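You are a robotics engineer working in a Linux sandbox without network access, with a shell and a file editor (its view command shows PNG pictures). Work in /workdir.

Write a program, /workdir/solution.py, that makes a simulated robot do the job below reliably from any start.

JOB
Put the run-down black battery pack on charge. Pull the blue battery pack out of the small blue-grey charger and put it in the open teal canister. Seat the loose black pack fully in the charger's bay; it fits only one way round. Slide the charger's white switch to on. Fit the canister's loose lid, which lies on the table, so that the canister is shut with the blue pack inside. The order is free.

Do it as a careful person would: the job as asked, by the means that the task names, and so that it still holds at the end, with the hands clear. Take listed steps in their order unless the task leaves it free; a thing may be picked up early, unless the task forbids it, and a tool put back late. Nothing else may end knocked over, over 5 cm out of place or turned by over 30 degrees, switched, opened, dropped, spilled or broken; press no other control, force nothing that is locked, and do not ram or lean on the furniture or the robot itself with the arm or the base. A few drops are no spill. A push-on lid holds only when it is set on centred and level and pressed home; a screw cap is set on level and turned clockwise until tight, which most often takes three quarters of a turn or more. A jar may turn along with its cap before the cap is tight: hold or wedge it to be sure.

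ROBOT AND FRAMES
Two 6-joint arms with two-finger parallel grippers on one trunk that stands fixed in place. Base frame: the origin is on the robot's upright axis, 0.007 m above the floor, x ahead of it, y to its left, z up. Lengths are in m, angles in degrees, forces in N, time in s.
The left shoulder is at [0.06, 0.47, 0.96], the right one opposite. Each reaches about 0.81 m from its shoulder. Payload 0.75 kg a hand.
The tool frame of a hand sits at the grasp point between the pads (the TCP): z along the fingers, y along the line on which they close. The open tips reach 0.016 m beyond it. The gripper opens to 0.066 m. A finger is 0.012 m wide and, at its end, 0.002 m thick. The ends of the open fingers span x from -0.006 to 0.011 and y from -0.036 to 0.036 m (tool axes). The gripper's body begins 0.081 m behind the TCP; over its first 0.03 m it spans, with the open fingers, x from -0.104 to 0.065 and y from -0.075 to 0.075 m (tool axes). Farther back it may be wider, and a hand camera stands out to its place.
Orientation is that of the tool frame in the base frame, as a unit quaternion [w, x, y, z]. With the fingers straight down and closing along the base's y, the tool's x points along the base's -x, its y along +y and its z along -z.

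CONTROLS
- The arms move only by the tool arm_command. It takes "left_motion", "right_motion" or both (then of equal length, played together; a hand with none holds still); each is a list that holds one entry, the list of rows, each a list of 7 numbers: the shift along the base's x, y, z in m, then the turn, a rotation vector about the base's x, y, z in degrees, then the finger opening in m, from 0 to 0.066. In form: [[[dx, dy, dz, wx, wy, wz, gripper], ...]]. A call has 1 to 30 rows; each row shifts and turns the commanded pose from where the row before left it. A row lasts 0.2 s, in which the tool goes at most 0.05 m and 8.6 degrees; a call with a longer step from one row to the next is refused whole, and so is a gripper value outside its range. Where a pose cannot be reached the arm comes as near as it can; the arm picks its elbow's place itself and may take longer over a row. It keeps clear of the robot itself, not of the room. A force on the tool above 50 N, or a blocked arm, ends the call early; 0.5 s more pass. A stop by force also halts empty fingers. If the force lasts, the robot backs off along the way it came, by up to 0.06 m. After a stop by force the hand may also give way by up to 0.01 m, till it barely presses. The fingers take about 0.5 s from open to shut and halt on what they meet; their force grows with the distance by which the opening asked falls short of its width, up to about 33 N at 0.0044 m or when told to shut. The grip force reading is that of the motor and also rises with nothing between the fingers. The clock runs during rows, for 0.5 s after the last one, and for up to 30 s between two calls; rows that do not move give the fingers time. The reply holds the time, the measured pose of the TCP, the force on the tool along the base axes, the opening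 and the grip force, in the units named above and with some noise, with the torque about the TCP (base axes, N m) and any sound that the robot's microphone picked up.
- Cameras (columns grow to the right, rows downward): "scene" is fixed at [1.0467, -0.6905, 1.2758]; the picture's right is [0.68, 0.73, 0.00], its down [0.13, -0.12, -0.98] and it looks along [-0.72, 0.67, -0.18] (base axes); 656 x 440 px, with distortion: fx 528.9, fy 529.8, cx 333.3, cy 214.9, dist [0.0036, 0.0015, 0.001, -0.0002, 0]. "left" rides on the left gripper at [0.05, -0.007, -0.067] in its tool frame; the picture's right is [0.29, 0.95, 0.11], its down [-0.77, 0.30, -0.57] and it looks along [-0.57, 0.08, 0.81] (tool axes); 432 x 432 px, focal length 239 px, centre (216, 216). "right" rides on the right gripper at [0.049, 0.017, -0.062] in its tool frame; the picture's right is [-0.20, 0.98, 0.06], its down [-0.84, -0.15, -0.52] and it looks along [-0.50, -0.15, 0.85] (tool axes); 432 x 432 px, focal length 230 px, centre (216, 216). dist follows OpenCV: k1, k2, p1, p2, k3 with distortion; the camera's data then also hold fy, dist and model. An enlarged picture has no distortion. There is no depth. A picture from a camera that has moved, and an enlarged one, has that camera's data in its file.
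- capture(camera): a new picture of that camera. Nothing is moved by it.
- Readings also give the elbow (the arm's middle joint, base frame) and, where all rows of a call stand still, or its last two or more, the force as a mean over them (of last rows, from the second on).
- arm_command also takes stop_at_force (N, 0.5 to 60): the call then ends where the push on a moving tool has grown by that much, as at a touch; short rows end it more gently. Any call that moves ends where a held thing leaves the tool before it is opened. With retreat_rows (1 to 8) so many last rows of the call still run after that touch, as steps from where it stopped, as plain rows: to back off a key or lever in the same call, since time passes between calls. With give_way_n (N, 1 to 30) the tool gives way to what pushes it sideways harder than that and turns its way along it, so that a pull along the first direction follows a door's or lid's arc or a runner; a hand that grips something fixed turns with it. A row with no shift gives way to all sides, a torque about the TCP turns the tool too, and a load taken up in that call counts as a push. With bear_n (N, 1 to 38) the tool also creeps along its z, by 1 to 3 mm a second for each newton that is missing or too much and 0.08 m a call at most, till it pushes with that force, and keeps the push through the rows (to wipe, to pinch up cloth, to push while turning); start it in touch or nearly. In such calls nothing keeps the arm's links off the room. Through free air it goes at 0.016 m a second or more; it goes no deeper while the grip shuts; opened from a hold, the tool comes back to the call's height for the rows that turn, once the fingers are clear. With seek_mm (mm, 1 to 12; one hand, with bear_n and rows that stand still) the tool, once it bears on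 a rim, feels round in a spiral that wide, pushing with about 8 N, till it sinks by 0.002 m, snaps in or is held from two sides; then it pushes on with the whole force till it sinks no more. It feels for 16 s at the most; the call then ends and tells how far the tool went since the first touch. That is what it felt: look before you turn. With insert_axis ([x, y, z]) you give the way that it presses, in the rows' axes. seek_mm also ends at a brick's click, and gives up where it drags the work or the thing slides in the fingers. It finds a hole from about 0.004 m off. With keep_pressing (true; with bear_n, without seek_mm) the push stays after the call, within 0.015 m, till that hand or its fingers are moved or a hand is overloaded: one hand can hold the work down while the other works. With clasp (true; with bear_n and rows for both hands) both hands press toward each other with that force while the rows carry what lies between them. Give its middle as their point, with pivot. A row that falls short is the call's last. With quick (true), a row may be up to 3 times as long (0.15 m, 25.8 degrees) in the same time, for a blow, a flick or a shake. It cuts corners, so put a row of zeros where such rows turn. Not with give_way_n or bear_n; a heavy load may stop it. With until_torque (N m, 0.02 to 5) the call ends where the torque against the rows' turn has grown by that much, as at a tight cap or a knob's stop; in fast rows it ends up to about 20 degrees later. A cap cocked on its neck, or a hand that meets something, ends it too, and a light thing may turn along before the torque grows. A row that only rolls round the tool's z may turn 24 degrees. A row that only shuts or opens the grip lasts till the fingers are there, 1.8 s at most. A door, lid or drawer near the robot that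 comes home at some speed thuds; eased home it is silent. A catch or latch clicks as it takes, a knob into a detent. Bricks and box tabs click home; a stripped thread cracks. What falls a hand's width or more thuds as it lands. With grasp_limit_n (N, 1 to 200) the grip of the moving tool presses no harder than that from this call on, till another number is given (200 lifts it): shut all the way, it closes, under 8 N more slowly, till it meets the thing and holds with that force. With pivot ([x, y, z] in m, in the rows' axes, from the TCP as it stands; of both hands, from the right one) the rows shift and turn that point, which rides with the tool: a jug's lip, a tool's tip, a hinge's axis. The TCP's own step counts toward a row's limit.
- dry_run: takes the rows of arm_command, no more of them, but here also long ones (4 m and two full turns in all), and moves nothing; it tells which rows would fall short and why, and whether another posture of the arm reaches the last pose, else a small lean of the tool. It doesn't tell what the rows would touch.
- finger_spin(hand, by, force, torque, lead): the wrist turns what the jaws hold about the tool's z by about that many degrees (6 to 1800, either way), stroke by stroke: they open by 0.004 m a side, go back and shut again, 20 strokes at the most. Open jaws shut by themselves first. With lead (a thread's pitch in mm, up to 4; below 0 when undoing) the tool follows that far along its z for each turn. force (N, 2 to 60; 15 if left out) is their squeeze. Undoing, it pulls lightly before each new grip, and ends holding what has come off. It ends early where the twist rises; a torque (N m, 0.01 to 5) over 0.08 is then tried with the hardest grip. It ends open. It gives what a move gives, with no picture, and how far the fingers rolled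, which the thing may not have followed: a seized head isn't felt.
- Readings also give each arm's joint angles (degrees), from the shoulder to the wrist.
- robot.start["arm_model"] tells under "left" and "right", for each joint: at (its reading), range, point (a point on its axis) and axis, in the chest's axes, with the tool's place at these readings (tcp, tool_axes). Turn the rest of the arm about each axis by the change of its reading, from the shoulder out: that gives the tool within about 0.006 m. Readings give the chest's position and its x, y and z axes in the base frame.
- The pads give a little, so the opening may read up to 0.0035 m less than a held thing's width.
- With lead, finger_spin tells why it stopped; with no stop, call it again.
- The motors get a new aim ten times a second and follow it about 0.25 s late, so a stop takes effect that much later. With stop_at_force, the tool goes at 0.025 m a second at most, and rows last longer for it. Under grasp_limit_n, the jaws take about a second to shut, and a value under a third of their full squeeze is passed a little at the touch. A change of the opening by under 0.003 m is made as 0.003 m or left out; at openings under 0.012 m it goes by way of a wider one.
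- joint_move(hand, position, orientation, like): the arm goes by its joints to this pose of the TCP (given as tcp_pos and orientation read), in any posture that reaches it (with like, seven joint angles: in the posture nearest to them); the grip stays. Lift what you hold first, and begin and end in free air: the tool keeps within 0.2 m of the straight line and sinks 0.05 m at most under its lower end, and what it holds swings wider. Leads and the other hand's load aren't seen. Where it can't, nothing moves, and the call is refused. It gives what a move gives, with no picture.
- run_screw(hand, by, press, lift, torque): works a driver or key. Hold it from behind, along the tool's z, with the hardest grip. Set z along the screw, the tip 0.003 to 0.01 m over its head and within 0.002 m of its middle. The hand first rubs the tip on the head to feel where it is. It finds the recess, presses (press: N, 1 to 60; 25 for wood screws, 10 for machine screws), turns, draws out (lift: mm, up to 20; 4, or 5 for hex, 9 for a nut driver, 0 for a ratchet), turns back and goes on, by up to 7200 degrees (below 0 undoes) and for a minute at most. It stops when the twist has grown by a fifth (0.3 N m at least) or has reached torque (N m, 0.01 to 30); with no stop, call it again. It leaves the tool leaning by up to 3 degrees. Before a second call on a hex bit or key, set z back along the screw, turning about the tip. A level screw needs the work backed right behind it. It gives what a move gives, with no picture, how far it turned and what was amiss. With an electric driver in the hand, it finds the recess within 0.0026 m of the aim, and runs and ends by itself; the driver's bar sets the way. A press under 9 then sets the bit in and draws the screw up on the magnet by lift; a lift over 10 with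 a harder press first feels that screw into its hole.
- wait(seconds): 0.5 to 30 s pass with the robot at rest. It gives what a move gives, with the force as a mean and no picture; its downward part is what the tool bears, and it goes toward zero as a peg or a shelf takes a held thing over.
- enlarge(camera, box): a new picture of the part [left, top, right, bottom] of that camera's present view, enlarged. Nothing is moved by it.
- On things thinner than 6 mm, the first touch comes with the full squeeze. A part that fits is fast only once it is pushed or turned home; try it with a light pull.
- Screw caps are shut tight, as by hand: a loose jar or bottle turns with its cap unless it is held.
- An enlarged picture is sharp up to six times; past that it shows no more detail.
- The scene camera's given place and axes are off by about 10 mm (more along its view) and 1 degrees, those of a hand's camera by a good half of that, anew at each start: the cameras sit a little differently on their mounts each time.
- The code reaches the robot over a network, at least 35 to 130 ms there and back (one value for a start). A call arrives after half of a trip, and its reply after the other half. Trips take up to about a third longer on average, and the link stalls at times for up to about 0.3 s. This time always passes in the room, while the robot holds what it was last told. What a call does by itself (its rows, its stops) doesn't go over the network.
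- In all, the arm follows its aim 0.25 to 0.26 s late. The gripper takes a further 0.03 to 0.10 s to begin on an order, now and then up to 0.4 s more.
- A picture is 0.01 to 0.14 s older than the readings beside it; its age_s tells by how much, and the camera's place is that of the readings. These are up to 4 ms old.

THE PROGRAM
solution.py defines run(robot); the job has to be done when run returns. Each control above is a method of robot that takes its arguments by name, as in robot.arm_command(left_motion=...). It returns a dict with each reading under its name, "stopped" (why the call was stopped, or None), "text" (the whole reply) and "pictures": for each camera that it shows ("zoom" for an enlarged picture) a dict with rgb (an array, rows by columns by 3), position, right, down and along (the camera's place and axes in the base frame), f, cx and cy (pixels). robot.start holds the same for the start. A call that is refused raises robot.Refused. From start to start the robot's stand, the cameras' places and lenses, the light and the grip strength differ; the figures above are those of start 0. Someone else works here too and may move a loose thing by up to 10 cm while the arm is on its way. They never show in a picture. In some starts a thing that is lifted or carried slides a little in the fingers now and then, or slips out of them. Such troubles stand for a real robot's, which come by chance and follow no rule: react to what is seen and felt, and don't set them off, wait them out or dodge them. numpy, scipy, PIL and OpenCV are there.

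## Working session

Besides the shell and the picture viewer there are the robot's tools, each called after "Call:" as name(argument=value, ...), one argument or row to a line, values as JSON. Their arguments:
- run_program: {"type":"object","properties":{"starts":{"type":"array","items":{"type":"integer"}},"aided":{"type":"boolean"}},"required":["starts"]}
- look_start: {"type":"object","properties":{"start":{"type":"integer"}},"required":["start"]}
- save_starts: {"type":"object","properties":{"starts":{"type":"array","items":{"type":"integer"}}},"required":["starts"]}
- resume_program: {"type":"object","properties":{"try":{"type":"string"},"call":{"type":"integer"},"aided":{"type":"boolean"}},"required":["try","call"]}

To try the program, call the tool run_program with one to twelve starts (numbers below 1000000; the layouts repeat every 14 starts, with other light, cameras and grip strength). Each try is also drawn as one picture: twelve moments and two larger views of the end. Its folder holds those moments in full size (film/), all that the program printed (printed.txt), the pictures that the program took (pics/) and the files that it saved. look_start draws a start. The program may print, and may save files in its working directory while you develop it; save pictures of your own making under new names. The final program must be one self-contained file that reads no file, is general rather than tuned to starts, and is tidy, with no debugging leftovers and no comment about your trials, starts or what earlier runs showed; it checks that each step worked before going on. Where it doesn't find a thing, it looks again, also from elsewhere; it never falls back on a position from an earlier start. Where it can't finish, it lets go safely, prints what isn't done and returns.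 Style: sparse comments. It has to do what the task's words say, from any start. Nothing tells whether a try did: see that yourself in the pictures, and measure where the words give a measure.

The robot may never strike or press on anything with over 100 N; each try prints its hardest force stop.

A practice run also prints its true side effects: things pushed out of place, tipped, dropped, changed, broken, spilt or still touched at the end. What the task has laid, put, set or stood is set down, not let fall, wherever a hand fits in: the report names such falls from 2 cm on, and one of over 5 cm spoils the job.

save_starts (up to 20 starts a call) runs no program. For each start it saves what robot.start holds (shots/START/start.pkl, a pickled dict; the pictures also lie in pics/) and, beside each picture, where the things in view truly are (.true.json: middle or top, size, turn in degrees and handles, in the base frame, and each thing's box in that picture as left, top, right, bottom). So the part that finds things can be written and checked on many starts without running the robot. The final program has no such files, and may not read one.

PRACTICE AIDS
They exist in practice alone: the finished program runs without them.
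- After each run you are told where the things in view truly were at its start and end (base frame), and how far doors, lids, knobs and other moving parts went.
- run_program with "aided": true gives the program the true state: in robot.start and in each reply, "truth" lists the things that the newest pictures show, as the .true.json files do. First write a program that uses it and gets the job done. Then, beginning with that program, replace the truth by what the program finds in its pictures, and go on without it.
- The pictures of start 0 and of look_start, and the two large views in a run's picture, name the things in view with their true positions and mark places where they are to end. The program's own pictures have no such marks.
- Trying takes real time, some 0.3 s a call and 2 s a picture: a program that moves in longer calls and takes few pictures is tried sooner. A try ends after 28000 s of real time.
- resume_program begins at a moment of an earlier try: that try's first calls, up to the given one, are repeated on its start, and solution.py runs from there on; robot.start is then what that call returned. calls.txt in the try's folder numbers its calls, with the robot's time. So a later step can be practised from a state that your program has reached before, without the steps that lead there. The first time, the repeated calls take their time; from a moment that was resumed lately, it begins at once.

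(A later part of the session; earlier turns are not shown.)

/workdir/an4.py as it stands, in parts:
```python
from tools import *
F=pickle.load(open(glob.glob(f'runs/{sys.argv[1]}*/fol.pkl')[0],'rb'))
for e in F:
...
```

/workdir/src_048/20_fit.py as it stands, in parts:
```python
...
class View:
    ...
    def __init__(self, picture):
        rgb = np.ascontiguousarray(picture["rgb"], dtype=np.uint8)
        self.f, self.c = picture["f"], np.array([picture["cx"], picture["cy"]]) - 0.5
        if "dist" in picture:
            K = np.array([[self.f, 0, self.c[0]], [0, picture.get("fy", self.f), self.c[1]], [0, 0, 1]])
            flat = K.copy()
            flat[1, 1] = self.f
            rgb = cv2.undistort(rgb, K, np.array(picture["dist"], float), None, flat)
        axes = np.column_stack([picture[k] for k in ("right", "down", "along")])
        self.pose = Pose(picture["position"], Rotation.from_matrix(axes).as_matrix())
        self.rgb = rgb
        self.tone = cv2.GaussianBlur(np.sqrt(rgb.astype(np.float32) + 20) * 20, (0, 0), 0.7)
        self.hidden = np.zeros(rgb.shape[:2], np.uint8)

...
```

```bash
cd /workdir && cat > ends.py <<'E'
# ends.py RUN : enlarged end frames round the canister
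import sys,glob,cv2,numpy as np
ims=[]
for d in sorted(glob.glob(f'runs/{sys.argv[1]}*')):
    im=cv2.imread(sorted(glob.glob(d+'/film/*'))[-1]); h=cv2.cvtColor(im,cv2.COLOR_BGR2HSV)
    m=((h[...,0]>80)&(h[...,0]<95)&(h[...,1]>110)&(h[...,2]>70)).astype(np.uint8)
    n,l,st,c=cv2.connectedComponentsWithStats(m); k=1+st[1:,4].argmax(); x,y,w,hh,_=st[k]
    r=int(hh*0.85); cx,cy=int(c[k][0]+.55*hh),int(c[k][1])
    p=cv2.copyMakeBorder(im,300,300,300,300,0)[cy+300-r:cy+300+r,cx+300-int(r*1.5):cx+300+int(r*1.5)]
    p=cv2.resize(p,(420,280),interpolation=cv2.INTER_CUBIC); cv2.putText(p,d[9:],(4,18),0,.6,(0,255,255),2); ims.append(p)
while len(ims)%3: ims.append(ims[0]*0)
cv2.imwrite(f'pics/ends_{sys.argv[1]}.png',np.vstack([np.hstack(ims[i:i+3]) for i in range(0,len(ims),3)]))
E
python3 ends.py 048
```

```text
(no output)
```

View /workdir/pics/ends_048.png

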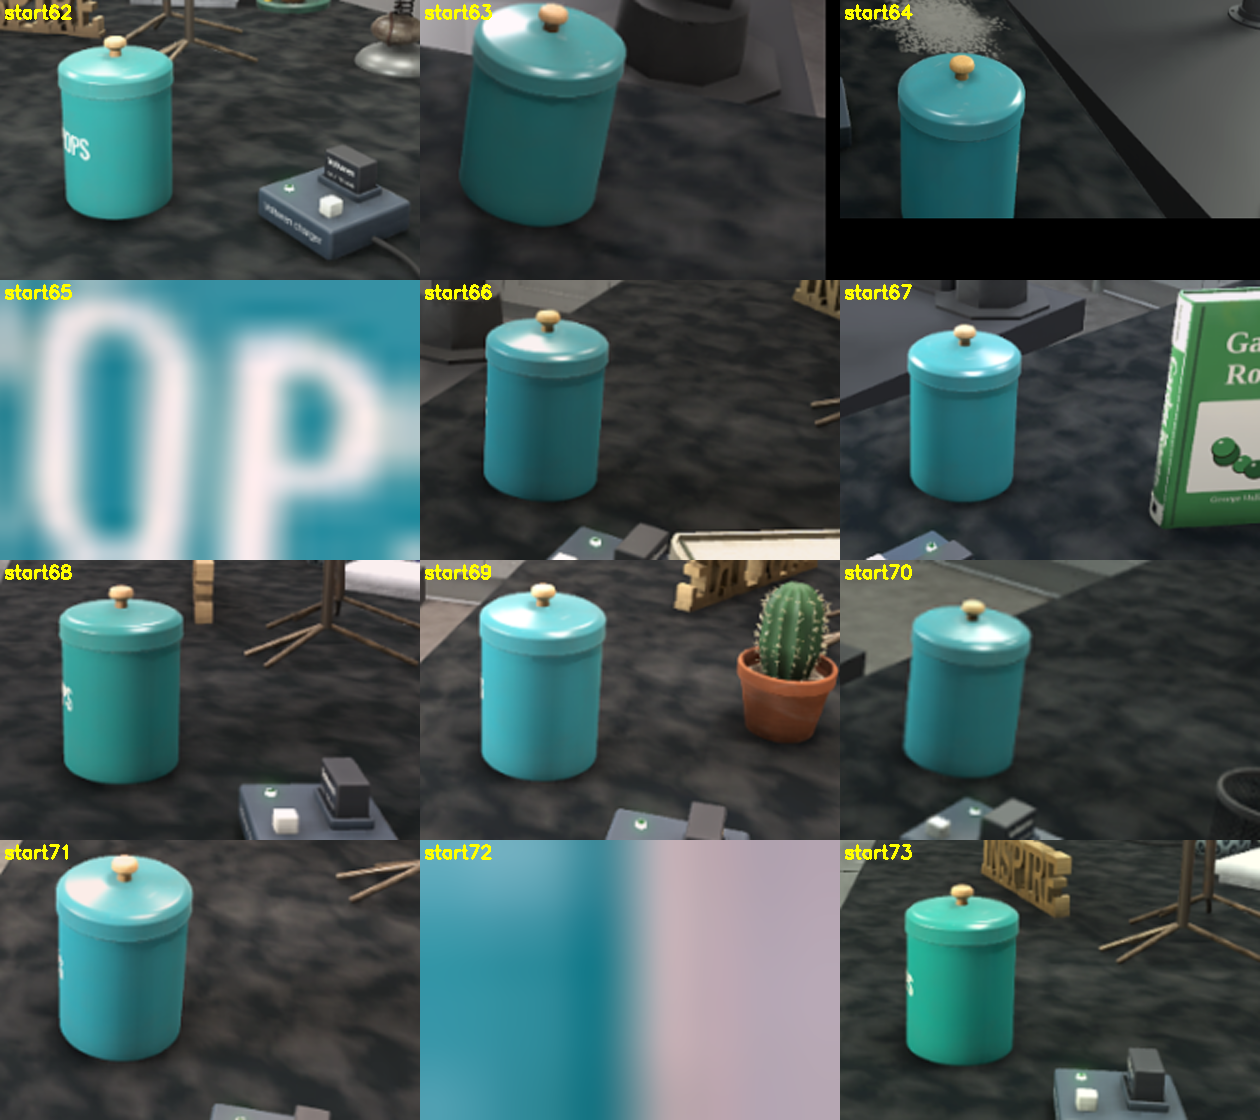

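```bash
cd /workdir && sed -i 's/h\[...,0\]<95/h[...,0]<101/' ends.py && python3 ends.py 048 && cat > inside.py <<'E'
# inside.py RUN : the picture of each try that looks most squarely into the open canister, and the end frame
import sys,glob,cv2,json,numpy as np,re
can=dict(zip(map(int,sys.argv[2].split(',')),np.array(eval(sys.argv[3]))))
ims=[]
for d in sorted(glob.glob(f'runs/{sys.argv[1]}*')):
    c=can[int(d.split('start')[1])]; cand=[]
    fs=sorted(glob.glob(d+'/pics/*.json'))[3:]
    for i,f in enumerate(fs):
        j=json.load(open(f)); p=np.array(j['position']); v=c-p
        if 6<i<len(fs)-8: cand.append((np.hypot(*v[:2])/-v[2],f,j))
    cand=[x for x in cand if x[0]<min(y[0] for y in cand)+.15]
    _,f,j=max(cand,key=lambda x:x[1]); v=c-j['position']; z=v@j['along']; u=int(216+j['f']*(v@j['right'])/z); w=int(216+j['f']*(v@j['down'])/z)
    im=cv2.copyMakeBorder(cv2.imread(f[:-4]+'png'),200,200,200,200,0)[w+100:w+300,u+100:u+300]
    im=cv2.resize(im,(300,300),interpolation=cv2.INTER_CUBIC); cv2.putText(im,d[9:]+' '+f.split('/')[-1][:3],(4,18),0,.6,(0,255,255),2); ims.append(im)
while len(ims)%4: ims.append(ims[0]*0)
cv2.imwrite(f'pics/inside_{sys.argv[1]}.png',np.vstack([np.hstack(ims[i:i+4]) for i in range(0,len(ims),4)]))
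E
python3 inside.py 048 62,63,64,65,66,67,68,69,70,71,72,73 "[[.458,-.094,.964],[.428,.341,.974],[.459,.36,.97],[.459,-.043,.973],[.413,0,.974],[.496,-.094,.964],[.42,-.021,.977],[.491,-.096,.96],[.471,.337,.96],[.468,-.045,.96],[.433,-.004,.964],[.443,.035,.971]]"
python3 -c "
import cv2,numpy as np
a=cv2.imread('pics/ends_048.png');cv2.imwrite('pics/ends_048b.png',np.hstack([a[280:560,:420],a[840:,420:840]]))"
```

```text
(no output)
```

View /workdir/pics/inside_048.png

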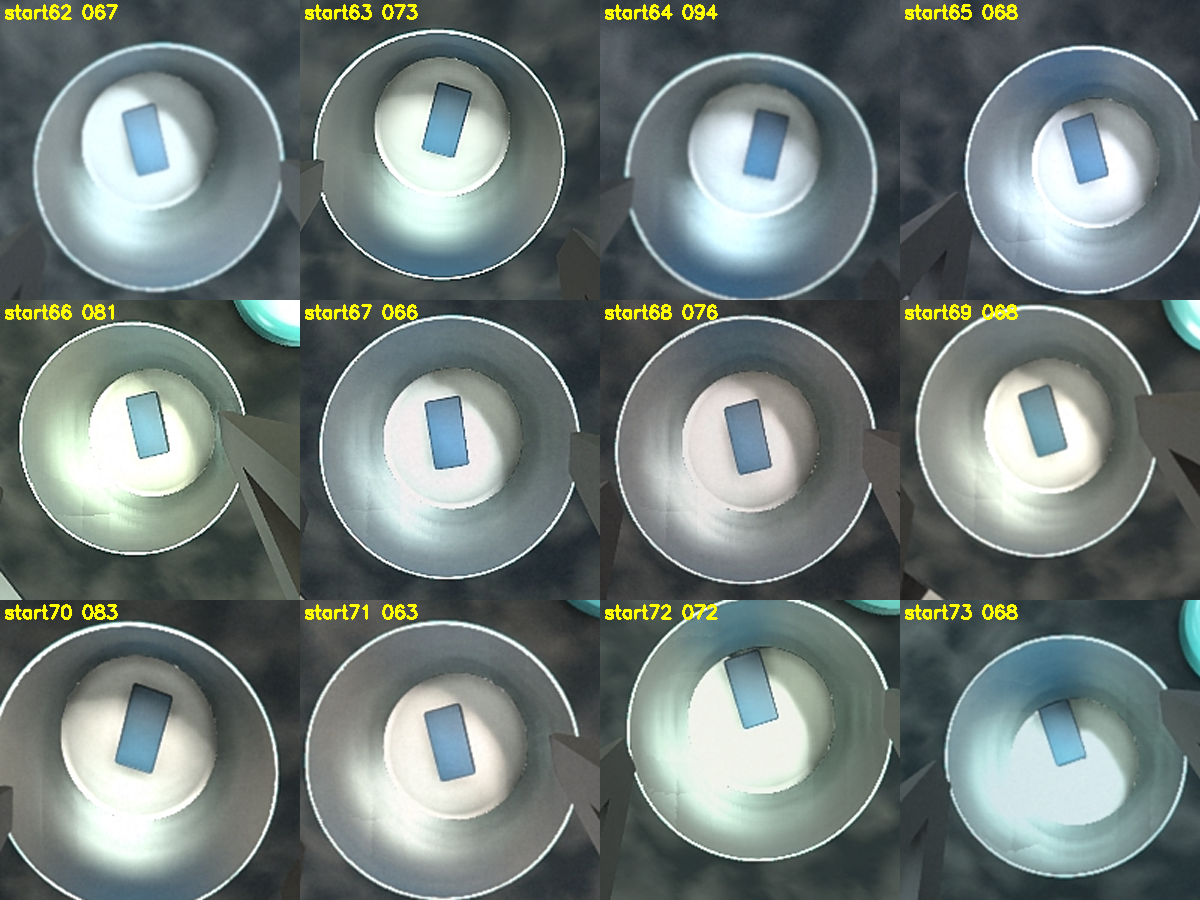

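View /workdir/pics/ends_048b.png

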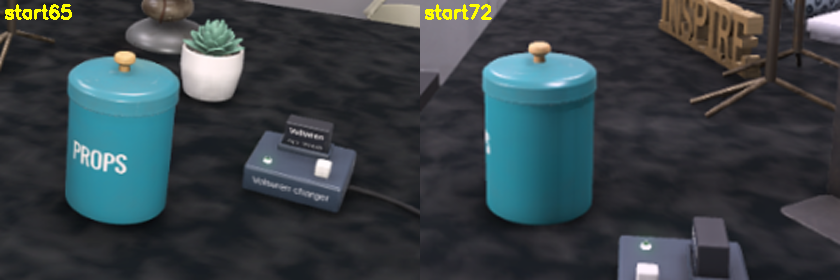

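```bash
cd /workdir; cat > strip.py <<'E'
# strip.py DIR [from to] : all hand pictures of a try
import sys,glob,cv2,numpy as np
fs=sorted(glob.glob(f'runs/{sys.argv[1]}/pics/*.png'))[3:]
if len(sys.argv)>2: fs=fs[int(sys.argv[2]):int(sys.argv[3])]
ims=[]
for f in fs:
    im=cv2.resize(cv2.imread(f),(200,200),interpolation=cv2.INTER_AREA); cv2.putText(im,f.split('/')[-1][:5],(4,18),0,.6,(0,255,255),2); ims.append(im)
while len(ims)%7: ims.append(ims[0]*0)
cv2.imwrite(f'pics/strip_{sys.argv[1]}.png',np.vstack([np.hstack(ims[i:i+7]) for i in range(0,len(ims),7)]))
E
python3 strip.py 048_start64; python3 strip.py 048_start68; for d in runs/048*; do echo "$d $(ls $d/pics/*.png | sed 's/.*\///; s/_.*//' | tail -n +4 | tr '\n' ' ')"; done
```

```text
runs/048_start62 005 006 008 009 012 015 032 035 048 054 057 067 073 079 082 084 093 095 122 124 132 138 144 147 150 158 
runs/048_start63 005 006 009 012 014 015 016 019 022 040 043 053 059 063 073 076 082 084 086 095 097 126 128 136 143 149 151 153 159 165 
runs/048_start64 005 006 009 012 014 015 016 019 022 025 045 048 058 068 072 075 081 084 094 096 102 105 107 115 117 119 124 126 132 135 159 162 173 178 183 187 189 199 
runs/048_start65 005 006 008 009 012 014 032 034 048 054 057 068 074 080 083 085 094 096 107 109 117 124 127 134 137 139 145 
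runs/048_start66 005 006 009 012 014 015 016 020 022 025 043 046 059 065 068 081 087 092 095 097 105 107 109 136 138 146 153 161 163 166 173 177 
runs/048_start67 005 006 008 009 011 014 030 032 046 052 055 066 072 078 081 083 091 093 100 103 111 114 120 126 129 131 137 143 146 148 154 156 159 165 
runs/048_start68 005 006 009 011 014 015 016 019 022 038 040 054 060 063 076 083 092 095 097 105 107 134 136 144 147 154 160 163 165 168 176 179 181 185 200 
runs/048_start69 005 006 008 009 011 014 032 035 048 054 057 068 074 080 083 085 095 097 100 102 126 129 137 142 147 150 152 158 
runs/048_start70 005 006 009 012 014 015 018 019 021 024 028 051 054 064 070 073 083 086 092 094 096 103 106 114 116 127 132 139 141 143 149 
runs/048_start71 005 006 008 009 012 028 031 044 050 053 063 069 075 078 080 089 091 115 117 125 130 139 143 145 153 
runs/048_start72 005 006 008 009 011 015 033 036 049 055 058 072 078 085 088 090 098 100 124 127 135 142 148 151 153 159 175 
runs/048_start73 005 006 008 009 012 014 031 034 048 055 058 068 074 080 083 085 093 095 106 108 117 123 132 134 137 144 
```

View /workdir/pics/strip_048_start64.png

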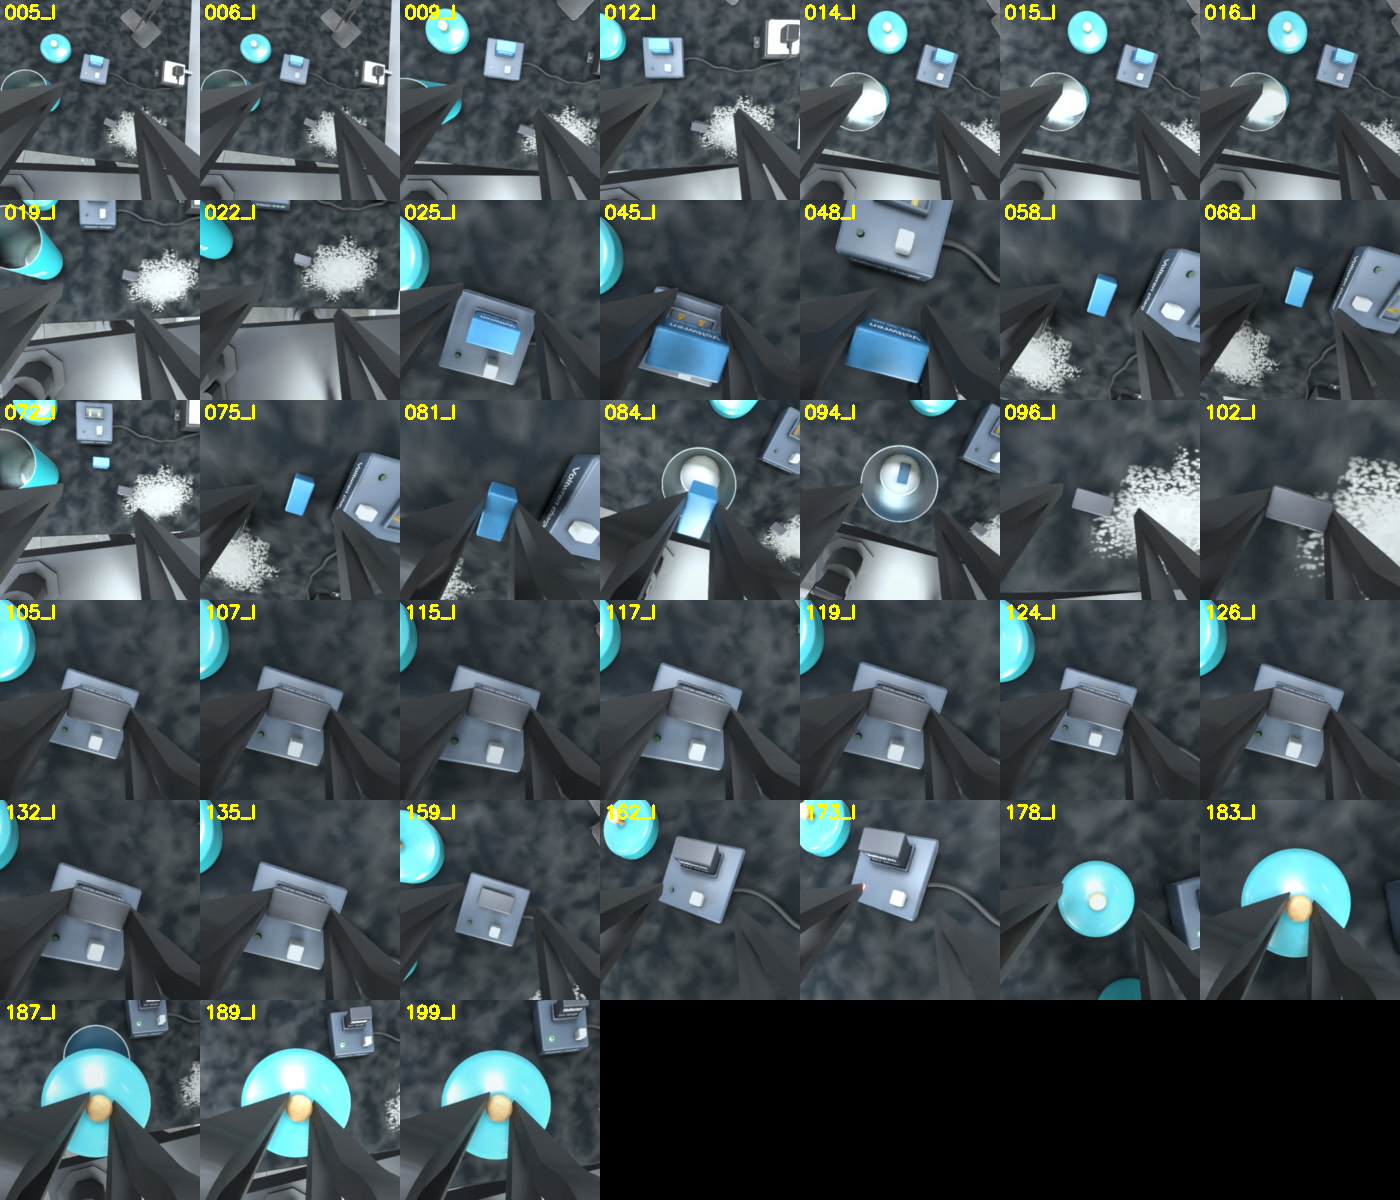

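View /workdir/pics/strip_048_start68.png

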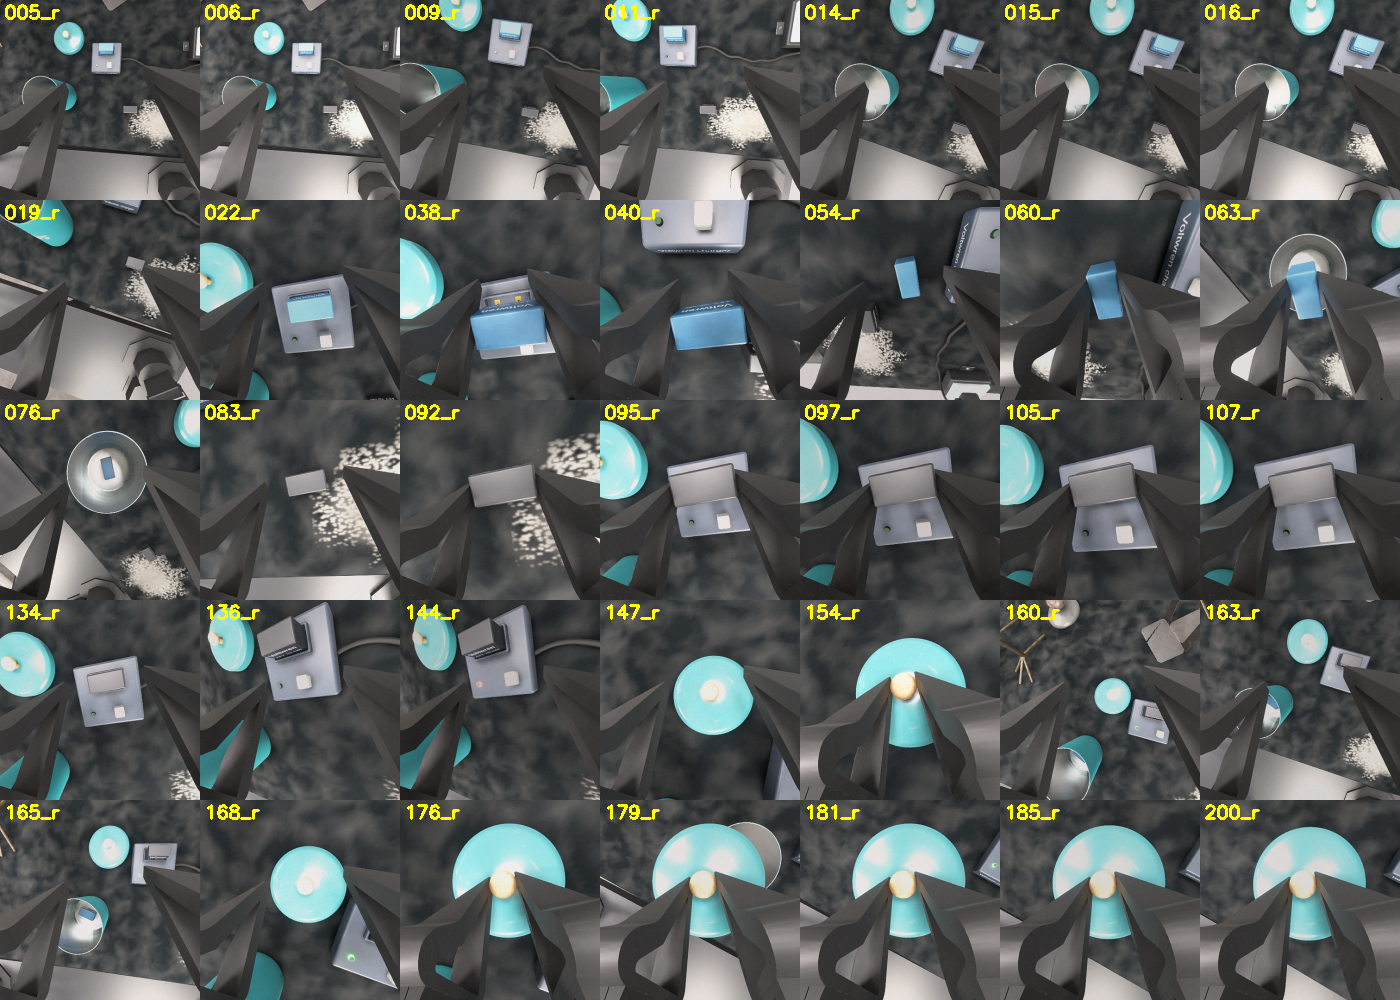

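Call:
run_program(
  starts=[2074,13075,40076,91077,150078,260079,370080,480081,590082,700083,810084,920085],
)

```text
start 2074: the program ran to its end; ended at 247 s after 133 calls; force stops 0; side effects: none; picture: runs/049_start2074/film.png
truly, at the start (base frame, m): battery charger middle [0.574, -0.164, 0.916], turned -90.0 degrees; blue battery pack middle [0.594, -0.164, 0.945], turned -90.0 degrees; canister middle [0.433, -0.004, 0.964], turned -90.0 degrees; black battery pack middle [0.38, -0.26, 0.912], turned -107.0 degrees; charger bay top [0.594, -0.164, 0.931], turned -90.0 degrees; charger switch middle [0.546, -0.176, 0.934], slid to 0.0 (shut 0.0, open 0.014); battery charger cord middle [0.561, -0.378, 0.909]; battery charger plug middle [0.625, -0.484, 0.937], turned -90.0 degrees; wooden word sign middle [0.642, 0.596, 0.943], turned -68.0 degrees
truly, at the end (base frame, m): battery charger middle [0.574, -0.163, 0.916], turned -90.0 degrees; canister middle [0.432, -0.008, 0.964], turned -92.0 degrees; black battery pack middle [0.594, -0.163, 0.946], turned -89.0 degrees; charger bay top [0.594, -0.163, 0.931], turned -90.0 degrees; charger switch middle [0.546, -0.189, 0.934], slid to 0.014 (shut 0.0, open 0.014); battery charger cord middle [0.561, -0.377, 0.909]; wooden word sign middle [0.642, 0.596, 0.943], turned -68.0 degrees
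truly, parts that move: charger switch slides from 0 (shut) to 14 (open) mm: 0 at the start, 0 to 14 on the way, 14 at the end; yellow pig body turns from -22 (shut) to 22 (open) degrees: 0 at the start, 0 to 0 on the way, 0 at the end

start 13075: the program ran to its end; ended at 251 s after 137 calls; force stops 0; side effects: none; picture: runs/049_start13075/film.png
truly, at the start (base frame, m): battery charger middle [0.612, -0.272, 0.912], turned -97.0 degrees; blue battery pack middle [0.632, -0.274, 0.941], turned -97.0 degrees; canister middle [0.491, -0.097, 0.96], turned -97.0 degrees; black battery pack middle [0.406, -0.326, 0.908], turned -91.0 degrees; charger bay top [0.632, -0.274, 0.927], turned -97.0 degrees; charger switch middle [0.583, -0.28, 0.93], slid to 0.0 (shut 0.0, open 0.014)
truly, at the end (base frame, m): battery charger middle [0.608, -0.271, 0.912], turned -97.0 degrees; canister middle [0.491, -0.098, 0.96], turned -97.0 degrees; black battery pack middle [0.627, -0.273, 0.942], turned -96.0 degrees; charger bay top [0.627, -0.273, 0.927], turned -97.0 degrees; charger switch middle [0.577, -0.293, 0.93], slid to 0.014 (shut 0.0, open 0.014); battery charger cord middle [0.572, -0.482, 0.905]
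truly, parts that move: charger switch slides from 0 (shut) to 14 (open) mm: 0 at the start, 0 to 14 on the way, 14 at the end; yellow pig body turns from -22 (shut) to 22 (open) degrees: 0 at the start, 0 to 0 on the way, 0 at the end

start 40076: the program ran to its end; ended at 343 s after 190 calls; force stops 0; side effects: none; picture: runs/049_start40076/film.png
truly, at the start (base frame, m): battery charger middle [0.587, 0.19, 0.922], turned -94.0 degrees; blue battery pack middle [0.607, 0.188, 0.951], turned -94.0 degrees; canister middle [0.459, 0.36, 0.97], turned -94.0 degrees; black battery pack middle [0.391, 0.115, 0.918], turned -107.0 degrees; charger bay top [0.607, 0.188, 0.937], turned -94.0 degrees; charger switch middle [0.558, 0.18, 0.94], slid to 0.0 (shut 0.0, open 0.014)
truly, at the end (base frame, m): battery charger middle [0.585, 0.192, 0.922], turned -95.0 degrees; canister middle [0.461, 0.359, 0.97], turned -94.0 degrees; black battery pack middle [0.605, 0.19, 0.952], turned -95.0 degrees; charger bay top [0.605, 0.19, 0.937], turned -95.0 degrees; charger switch middle [0.555, 0.168, 0.94], slid to 0.014 (shut 0.0, open 0.014); lid middle [0.461, 0.359, 1.046], turned -109.0 degrees
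truly, parts that move: charger switch slides from 0 (shut) to 14 (open) mm: 0 at the start, 0 to 14 on the way, 14 at the end; pig spring turns from -25 (shut) to 25 (open) degrees: -0 at the start, -0 to -0 on the way, -0 at the end; yellow pig body turns from -22 (shut) to 22 (open) degrees: 0 at the start, 0 to 0 on the way, 0 at the end

start 91077: the program ran to its end; ended at 261 s after 141 calls; force stops 0; side effects: none; picture: runs/049_start91077/film.png
truly, at the start (base frame, m): battery charger middle [0.563, 0.176, 0.925], turned -92.0 degrees; blue battery pack middle [0.583, 0.175, 0.955], turned -92.0 degrees; canister middle [0.428, 0.341, 0.974], turned -92.0 degrees; black battery pack middle [0.365, 0.126, 0.921], turned -84.0 degrees; charger bay top [0.583, 0.175, 0.94], turned -92.0 degrees; charger switch middle [0.534, 0.165, 0.943], slid to 0.0 (shut 0.0, open 0.014)
truly, at the end (base frame, m): battery charger middle [0.557, 0.182, 0.925], turned -91.0 degrees; canister middle [0.429, 0.342, 0.974], turned -91.0 degrees; black battery pack middle [0.577, 0.182, 0.955], turned -90.0 degrees; charger bay top [0.577, 0.182, 0.94], turned -91.0 degrees; charger switch middle [0.529, 0.157, 0.943], slid to 0.014 (shut 0.0, open 0.014); lid middle [0.429, 0.342, 1.049], turned -134.0 degrees
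truly, parts that move: charger switch slides from 0 (shut) to 14 (open) mm: 0 at the start, 0 to 14 on the way, 14 at the end

start 150078: the program ran to its end; ended at 246 s after 145 calls; force stops 0; side effects: none; picture: runs/049_start150078/film.png
truly, at the start (base frame, m): battery charger middle [0.557, -0.184, 0.929], turned -91.0 degrees; blue battery pack middle [0.577, -0.184, 0.959], turned -91.0 degrees; canister middle [0.42, -0.021, 0.977], turned -91.0 degrees; black battery pack middle [0.383, -0.269, 0.925], turned -89.0 degrees; charger bay top [0.577, -0.184, 0.944], turned -91.0 degrees; charger switch middle [0.528, -0.195, 0.947], slid to 0.0 (shut 0.0, open 0.014); battery charger cord middle [0.538, -0.397, 0.922]; battery charger plug middle [0.599, -0.505, 0.95], turned -91.0 degrees; wooden word sign middle [0.592, 0.607, 0.955], turned -97.0 degrees
truly, at the end (base frame, m): battery charger middle [0.558, -0.187, 0.929], turned -91.0 degrees; canister middle [0.42, -0.018, 0.977], turned -90.0 degrees; black battery pack middle [0.578, -0.187, 0.959], turned -92.0 degrees; charger bay top [0.578, -0.187, 0.944], turned -91.0 degrees; charger switch middle [0.529, -0.212, 0.947], slid to 0.014 (shut 0.0, open 0.014); battery charger cord middle [0.538, -0.399, 0.922]; wooden word sign middle [0.592, 0.607, 0.955], turned -97.0 degrees
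truly, parts that move: charger switch slides from 0 (shut) to 14 (open) mm: 0 at the start, 0 to 14 on the way, 14 at the end; yellow pig body turns from -22 (shut) to 22 (open) degrees: 0 at the start, 0 to 0 on the way, 0 at the end

start 260079: the program ran to its end; ended at 274 s after 150 calls; force stops 0; side effects: none; picture: runs/049_start260079/film.png
truly, at the start (base frame, m): battery charger middle [0.59, -0.219, 0.911], turned -96.0 degrees; blue battery pack middle [0.61, -0.221, 0.941], turned -96.0 degrees; canister middle [0.468, -0.045, 0.96], turned -96.0 degrees; black battery pack middle [0.423, -0.259, 0.907], turned -95.0 degrees; charger bay top [0.61, -0.221, 0.926], turned -96.0 degrees; charger switch middle [0.56, -0.228, 0.929], slid to 0.0 (shut 0.0, open 0.014); wooden word sign middle [0.642, 0.509, 0.943], turned -109.0 degrees
truly, at the end (base frame, m): battery charger middle [0.586, -0.219, 0.911], turned -98.0 degrees; canister middle [0.466, -0.041, 0.96], turned -96.0 degrees; black battery pack middle [0.606, -0.221, 0.941], turned -97.0 degrees; charger bay top [0.606, -0.221, 0.926], turned -98.0 degrees; charger switch middle [0.555, -0.24, 0.929], slid to 0.014 (shut 0.0, open 0.014); wooden word sign middle [0.642, 0.509, 0.943], turned -109.0 degrees; battery charger cord middle [0.55, -0.43, 0.904]; battery charger plug middle [0.604, -0.543, 0.932], turned -96.0 degrees
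truly, parts that move: charger switch slides from 0 (shut) to 14 (open) mm: 0 at the start, 0 to 14 on the way, 14 at the end; pig spring turns from -25 (shut) to 25 (open) degrees: -0 at the start, -0 to -0 on the way, -0 at the end; yellow pig body turns from -22 (shut) to 22 (open) degrees: 0 at the start, 0 to 0 on the way, 0 at the end

start 370080: the program ran to its end; ended at 258 s after 129 calls; force stops 0; side effects: none; picture: runs/049_start370080/film.png
truly, at the start (base frame, m): battery charger middle [0.611, -0.273, 0.918], turned -95.0 degrees; blue battery pack middle [0.631, -0.274, 0.947], turned -95.0 degrees; canister middle [0.485, -0.101, 0.966], turned -95.0 degrees; black battery pack middle [0.44, -0.34, 0.914], turned -110.0 degrees; charger bay top [0.631, -0.274, 0.933], turned -95.0 degrees; charger switch middle [0.582, -0.282, 0.936], slid to 0.0 (shut 0.0, open 0.014)
truly, at the end (base frame, m): battery charger middle [0.613, -0.272, 0.918], turned -95.0 degrees; canister middle [0.485, -0.1, 0.966], turned -95.0 degrees; black battery pack middle [0.633, -0.274, 0.948], turned -95.0 degrees; charger bay top [0.633, -0.274, 0.933], turned -95.0 degrees; charger switch middle [0.583, -0.296, 0.936], slid to 0.014 (shut 0.0, open 0.014); battery charger cord middle [0.581, -0.484, 0.911]
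truly, parts that move: charger switch slides from 0 (shut) to 14 (open) mm: 0 at the start, 0 to 14 on the way, 14 at the end; pig spring turns from -25 (shut) to 25 (open) degrees: -0 at the start, -0 to -0 on the way, -0 at the end; yellow pig body turns from -22 (shut) to 22 (open) degrees: 0 at the start, 0 to 0 on the way, 0 at the end

start 480081: the program ran to its end; ended at 263 s after 144 calls; force stops 0; side effects: none; picture: runs/049_start480081/film.png
truly, at the start (base frame, m): battery charger middle [0.563, 0.176, 0.925], turned -92.0 degrees; blue battery pack middle [0.583, 0.175, 0.955], turned -92.0 degrees; canister middle [0.428, 0.341, 0.974], turned -92.0 degrees; black battery pack middle [0.365, 0.126, 0.921], turned -84.0 degrees; charger bay top [0.583, 0.175, 0.94], turned -92.0 degrees; charger switch middle [0.534, 0.165, 0.943], slid to 0.0 (shut 0.0, open 0.014)
truly, at the end (base frame, m): battery charger middle [0.558, 0.183, 0.925], turned -92.0 degrees; canister middle [0.428, 0.341, 0.974], turned -92.0 degrees; black battery pack middle [0.578, 0.183, 0.955], turned -92.0 degrees; charger bay top [0.578, 0.182, 0.94], turned -92.0 degrees; charger switch middle [0.529, 0.159, 0.943], slid to 0.014 (shut 0.0, open 0.014); lid middle [0.428, 0.341, 1.049], turned -134.0 degrees
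truly, parts that move: charger switch slides from 0 (shut) to 14 (open) mm: 0 at the start, 0 to 14 on the way, 14 at the end; pig spring turns from -25 (shut) to 25 (open) degrees: -0 at the start, -0 to -0 on the way, -0 at the end; yellow pig body turns from -22 (shut) to 22 (open) degrees: 0 at the start, 0 to 0 on the way, 0 at the end

start 590082: the program ran to its end; ended at 276 s after 152 calls; force stops 0; side effects: none; picture: runs/049_start590082/film.png
truly, at the start (base frame, m): battery charger middle [0.551, -0.164, 0.925], turned -91.0 degrees; blue battery pack middle [0.571, -0.164, 0.955], turned -91.0 degrees; canister middle [0.413, -0.002, 0.974], turned -91.0 degrees; black battery pack middle [0.377, -0.254, 0.921], turned -74.0 degrees; charger bay top [0.571, -0.164, 0.94], turned -91.0 degrees; charger switch middle [0.523, -0.175, 0.943], slid to 0.0 (shut 0.0, open 0.014); battery charger cord middle [0.535, -0.378, 0.918]; battery charger plug middle [0.596, -0.485, 0.946], turned -91.0 degrees; wooden word sign middle [0.612, 0.628, 0.954], turned -38.0 degrees
truly, at the end (base frame, m): battery charger middle [0.552, -0.164, 0.925], turned -91.0 degrees; canister middle [0.412, 0.0, 0.974], turned -91.0 degrees; black battery pack middle [0.572, -0.165, 0.955], turned -91.0 degrees; charger bay top [0.572, -0.164, 0.94], turned -91.0 degrees; charger switch middle [0.523, -0.19, 0.943], slid to 0.014 (shut 0.0, open 0.014); battery charger cord middle [0.535, -0.378, 0.918]; wooden word sign middle [0.612, 0.628, 0.954], turned -38.0 degrees
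truly, parts that move: charger switch slides from 0 (shut) to 14 (open) mm: 0 at the start, 0 to 14 on the way, 14 at the end

start 700083: the program ran to its end; ended at 299 s after 163 calls; force stops 0; side effects: none; picture: runs/049_start700083/film.png
truly, at the start (base frame, m): battery charger middle [0.612, -0.272, 0.912], turned -97.0 degrees; blue battery pack middle [0.632, -0.274, 0.941], turned -97.0 degrees; canister middle [0.491, -0.097, 0.96], turned -97.0 degrees; black battery pack middle [0.406, -0.326, 0.908], turned -91.0 degrees; charger bay top [0.632, -0.274, 0.927], turned -97.0 degrees; charger switch middle [0.583, -0.28, 0.93], slid to 0.0 (shut 0.0, open 0.014)
truly, at the end (base frame, m): battery charger middle [0.608, -0.271, 0.912], turned -96.0 degrees; canister middle [0.49, -0.097, 0.96], turned -97.0 degrees; black battery pack middle [0.628, -0.273, 0.942], turned -96.0 degrees; charger bay top [0.628, -0.273, 0.927], turned -96.0 degrees; charger switch middle [0.578, -0.294, 0.93], slid to 0.014 (shut 0.0, open 0.014); battery charger cord middle [0.573, -0.482, 0.905]
truly, parts that move: charger switch slides from 0 (shut) to 14 (open) mm: 0 at the start, 0 to 14 on the way, 14 at the end; pig spring turns from -25 (shut) to 25 (open) degrees: -0 at the start, -0 to -0 on the way, -0 at the end; yellow pig body turns from -22 (shut) to 22 (open) degrees: 0 at the start, 0 to 0 on the way, 0 at the end

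start 810084: the program ran to its end; ended at 248 s after 133 calls; force stops 0; side effects: none; picture: runs/049_start810084/film.png
truly, at the start (base frame, m): battery charger middle [0.574, -0.164, 0.916], turned -90.0 degrees; blue battery pack middle [0.594, -0.164, 0.945], turned -90.0 degrees; canister middle [0.433, -0.004, 0.964], turned -90.0 degrees; black battery pack middle [0.38, -0.26, 0.912], turned -107.0 degrees; charger bay top [0.594, -0.164, 0.931], turned -90.0 degrees; charger switch middle [0.546, -0.176, 0.934], slid to 0.0 (shut 0.0, open 0.014); wooden word sign middle [0.642, 0.596, 0.943], turned -68.0 degrees; battery charger cord middle [0.561, -0.378, 0.909]
truly, at the end (base frame, m): battery charger middle [0.572, -0.165, 0.916], turned -91.0 degrees; canister middle [0.433, -0.005, 0.964], turned -89.0 degrees; black battery pack middle [0.592, -0.166, 0.946], turned -91.0 degrees; charger bay top [0.592, -0.166, 0.931], turned -91.0 degrees; charger switch middle [0.543, -0.191, 0.934], slid to 0.014 (shut 0.0, open 0.014); battery charger cord middle [0.558, -0.379, 0.909]; wooden word sign middle [0.642, 0.596, 0.943], turned -68.0 degrees; battery charger plug middle [0.625, -0.484, 0.937], turned -90.0 degrees
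truly, parts that move: charger switch slides from 0 (shut) to 14 (open) mm: 0 at the start, 0 to 14 on the way, 14 at the end

start 920085: the program ran to its end; ended at 225 s after 124 calls; force stops 0; side effects: none; picture: runs/049_start920085/film.png
truly, at the start (base frame, m): battery charger middle [0.611, 0.121, 0.916], turned -84.0 degrees; blue battery pack middle [0.631, 0.124, 0.945], turned -84.0 degrees; canister middle [0.454, 0.265, 0.964], turned -84.0 degrees; black battery pack middle [0.438, 0.0, 0.912], turned -71.0 degrees; charger bay top [0.631, 0.124, 0.931], turned -84.0 degrees; charger switch middle [0.584, 0.106, 0.934], slid to 0.0 (shut 0.0, open 0.014)
truly, at the end (base frame, m): battery charger middle [0.607, 0.123, 0.916], turned -83.0 degrees; canister middle [0.454, 0.265, 0.964], turned -83.0 degrees; black battery pack middle [0.627, 0.126, 0.946], turned -83.0 degrees; charger bay top [0.627, 0.126, 0.931], turned -83.0 degrees; charger switch middle [0.583, 0.094, 0.934], slid to 0.014 (shut 0.0, open 0.014); lid middle [0.454, 0.265, 1.04], turned -70.0 degrees
truly, parts that move: charger switch slides from 0 (shut) to 14 (open) mm: 0 at the start, 0 to 14 on the way, 14 at the end; yellow pig body turns from -22 (shut) to 22 (open) degrees: 0 at the start, 0 to 0 on the way, 0 at the end
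```

```bash
cd /workdir; for d in runs/049*; do echo "$d printed: [$(cat $d/printed.txt)] $(ls $d/pics/*.png | wc -l)"; done; python3 ends.py 049; python3 inside.py 049 2074,13075,40076,91077,150078,260079,370080,480081,590082,700083,810084,920085 "[[.433,-.004,.964],[.491,-.097,.96],[.459,.36,.97],[.428,.341,.974],[.42,-.021,.977],[.468,-.045,.96],[.485,-.101,.966],[.428,.341,.974],[.413,0,.974],[.491,-.097,.96],[.433,-.004,.964],[.454,.265,.964]]"; python3 strip.py 049_start40076
```

```text
runs/049_start13075 printed: [] 31
runs/049_start150078 printed: [] 34
runs/049_start2074 printed: [] 32
runs/049_start260079 printed: [] 37
runs/049_start370080 printed: [] 31
runs/049_start40076 printed: [] 46
runs/049_start480081 printed: [] 32
runs/049_start590082 printed: [] 39
runs/049_start700083 printed: [] 36
runs/049_start810084 printed: [] 30
runs/049_start91077 printed: [] 35
runs/049_start920085 printed: [] 31Traceback (most recent call last):
  File "/workdir/inside.py", line 14, in <module>
    im=cv2.resize(im,(300,300),interpolation=cv2.INTER_CUBIC); cv2.putText(im,d[9:]+' '+f.split('/')[-1][:3],(4,18),0,.6,(0,255,255),2); ims.append(im)
cv2.error: OpenCV(4.12.0) /io/opencv/modules/imgproc/src/resize.cpp:4208: error: (-215:Assertion failed) !ssize.empty() in function 'resize'
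```

View /workdir/pics/ends_049.png

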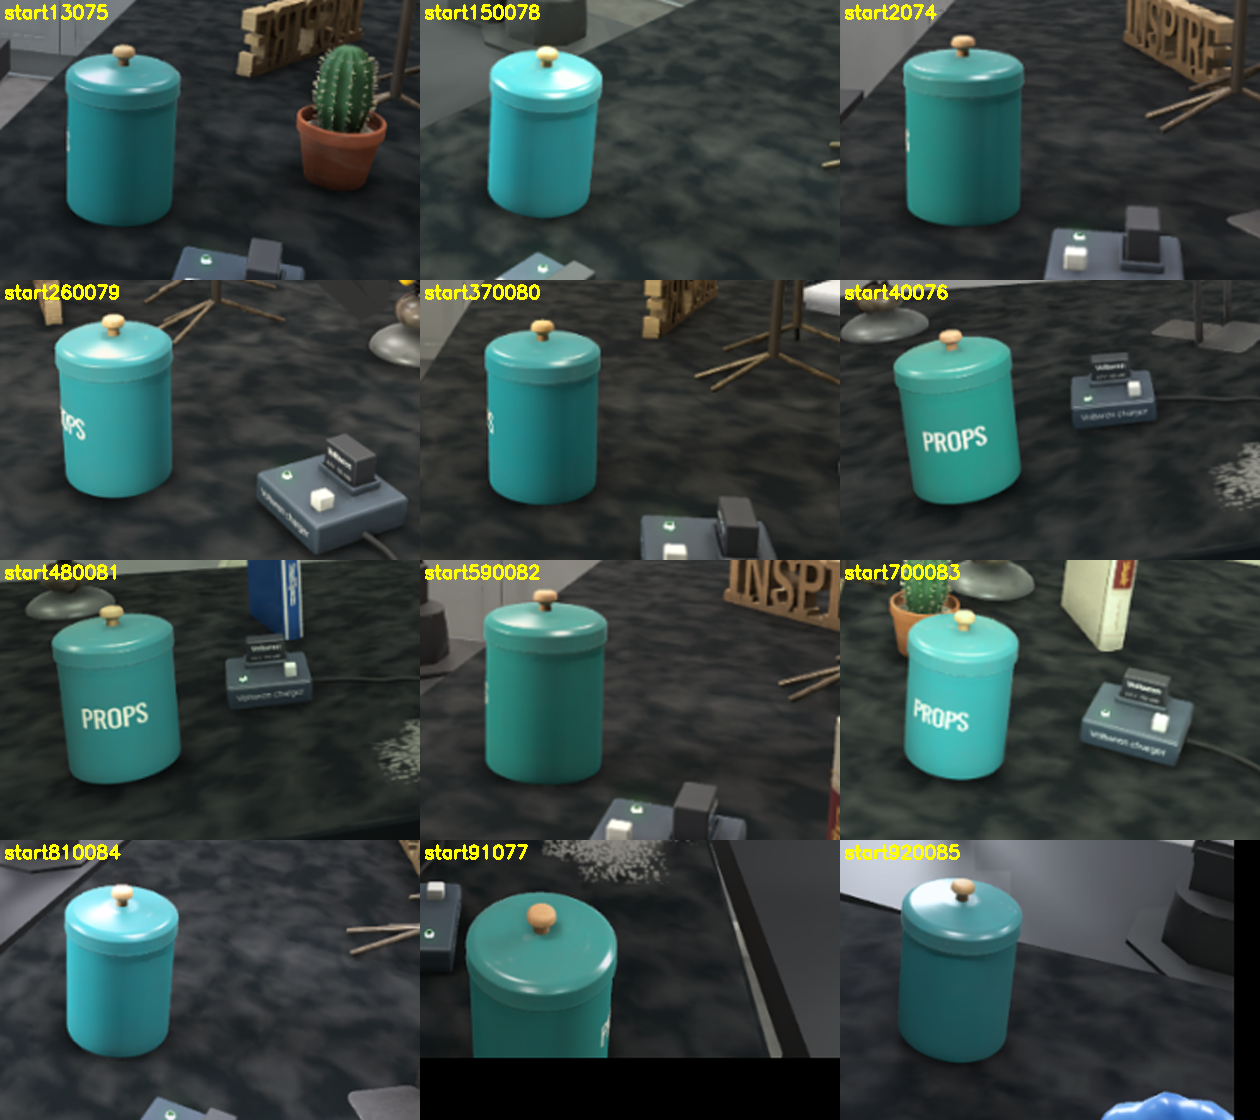

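View /workdir/pics/inside_049.png

```text
The path /workdir/pics/inside_049.png does not exist. Please provide a valid path.
```

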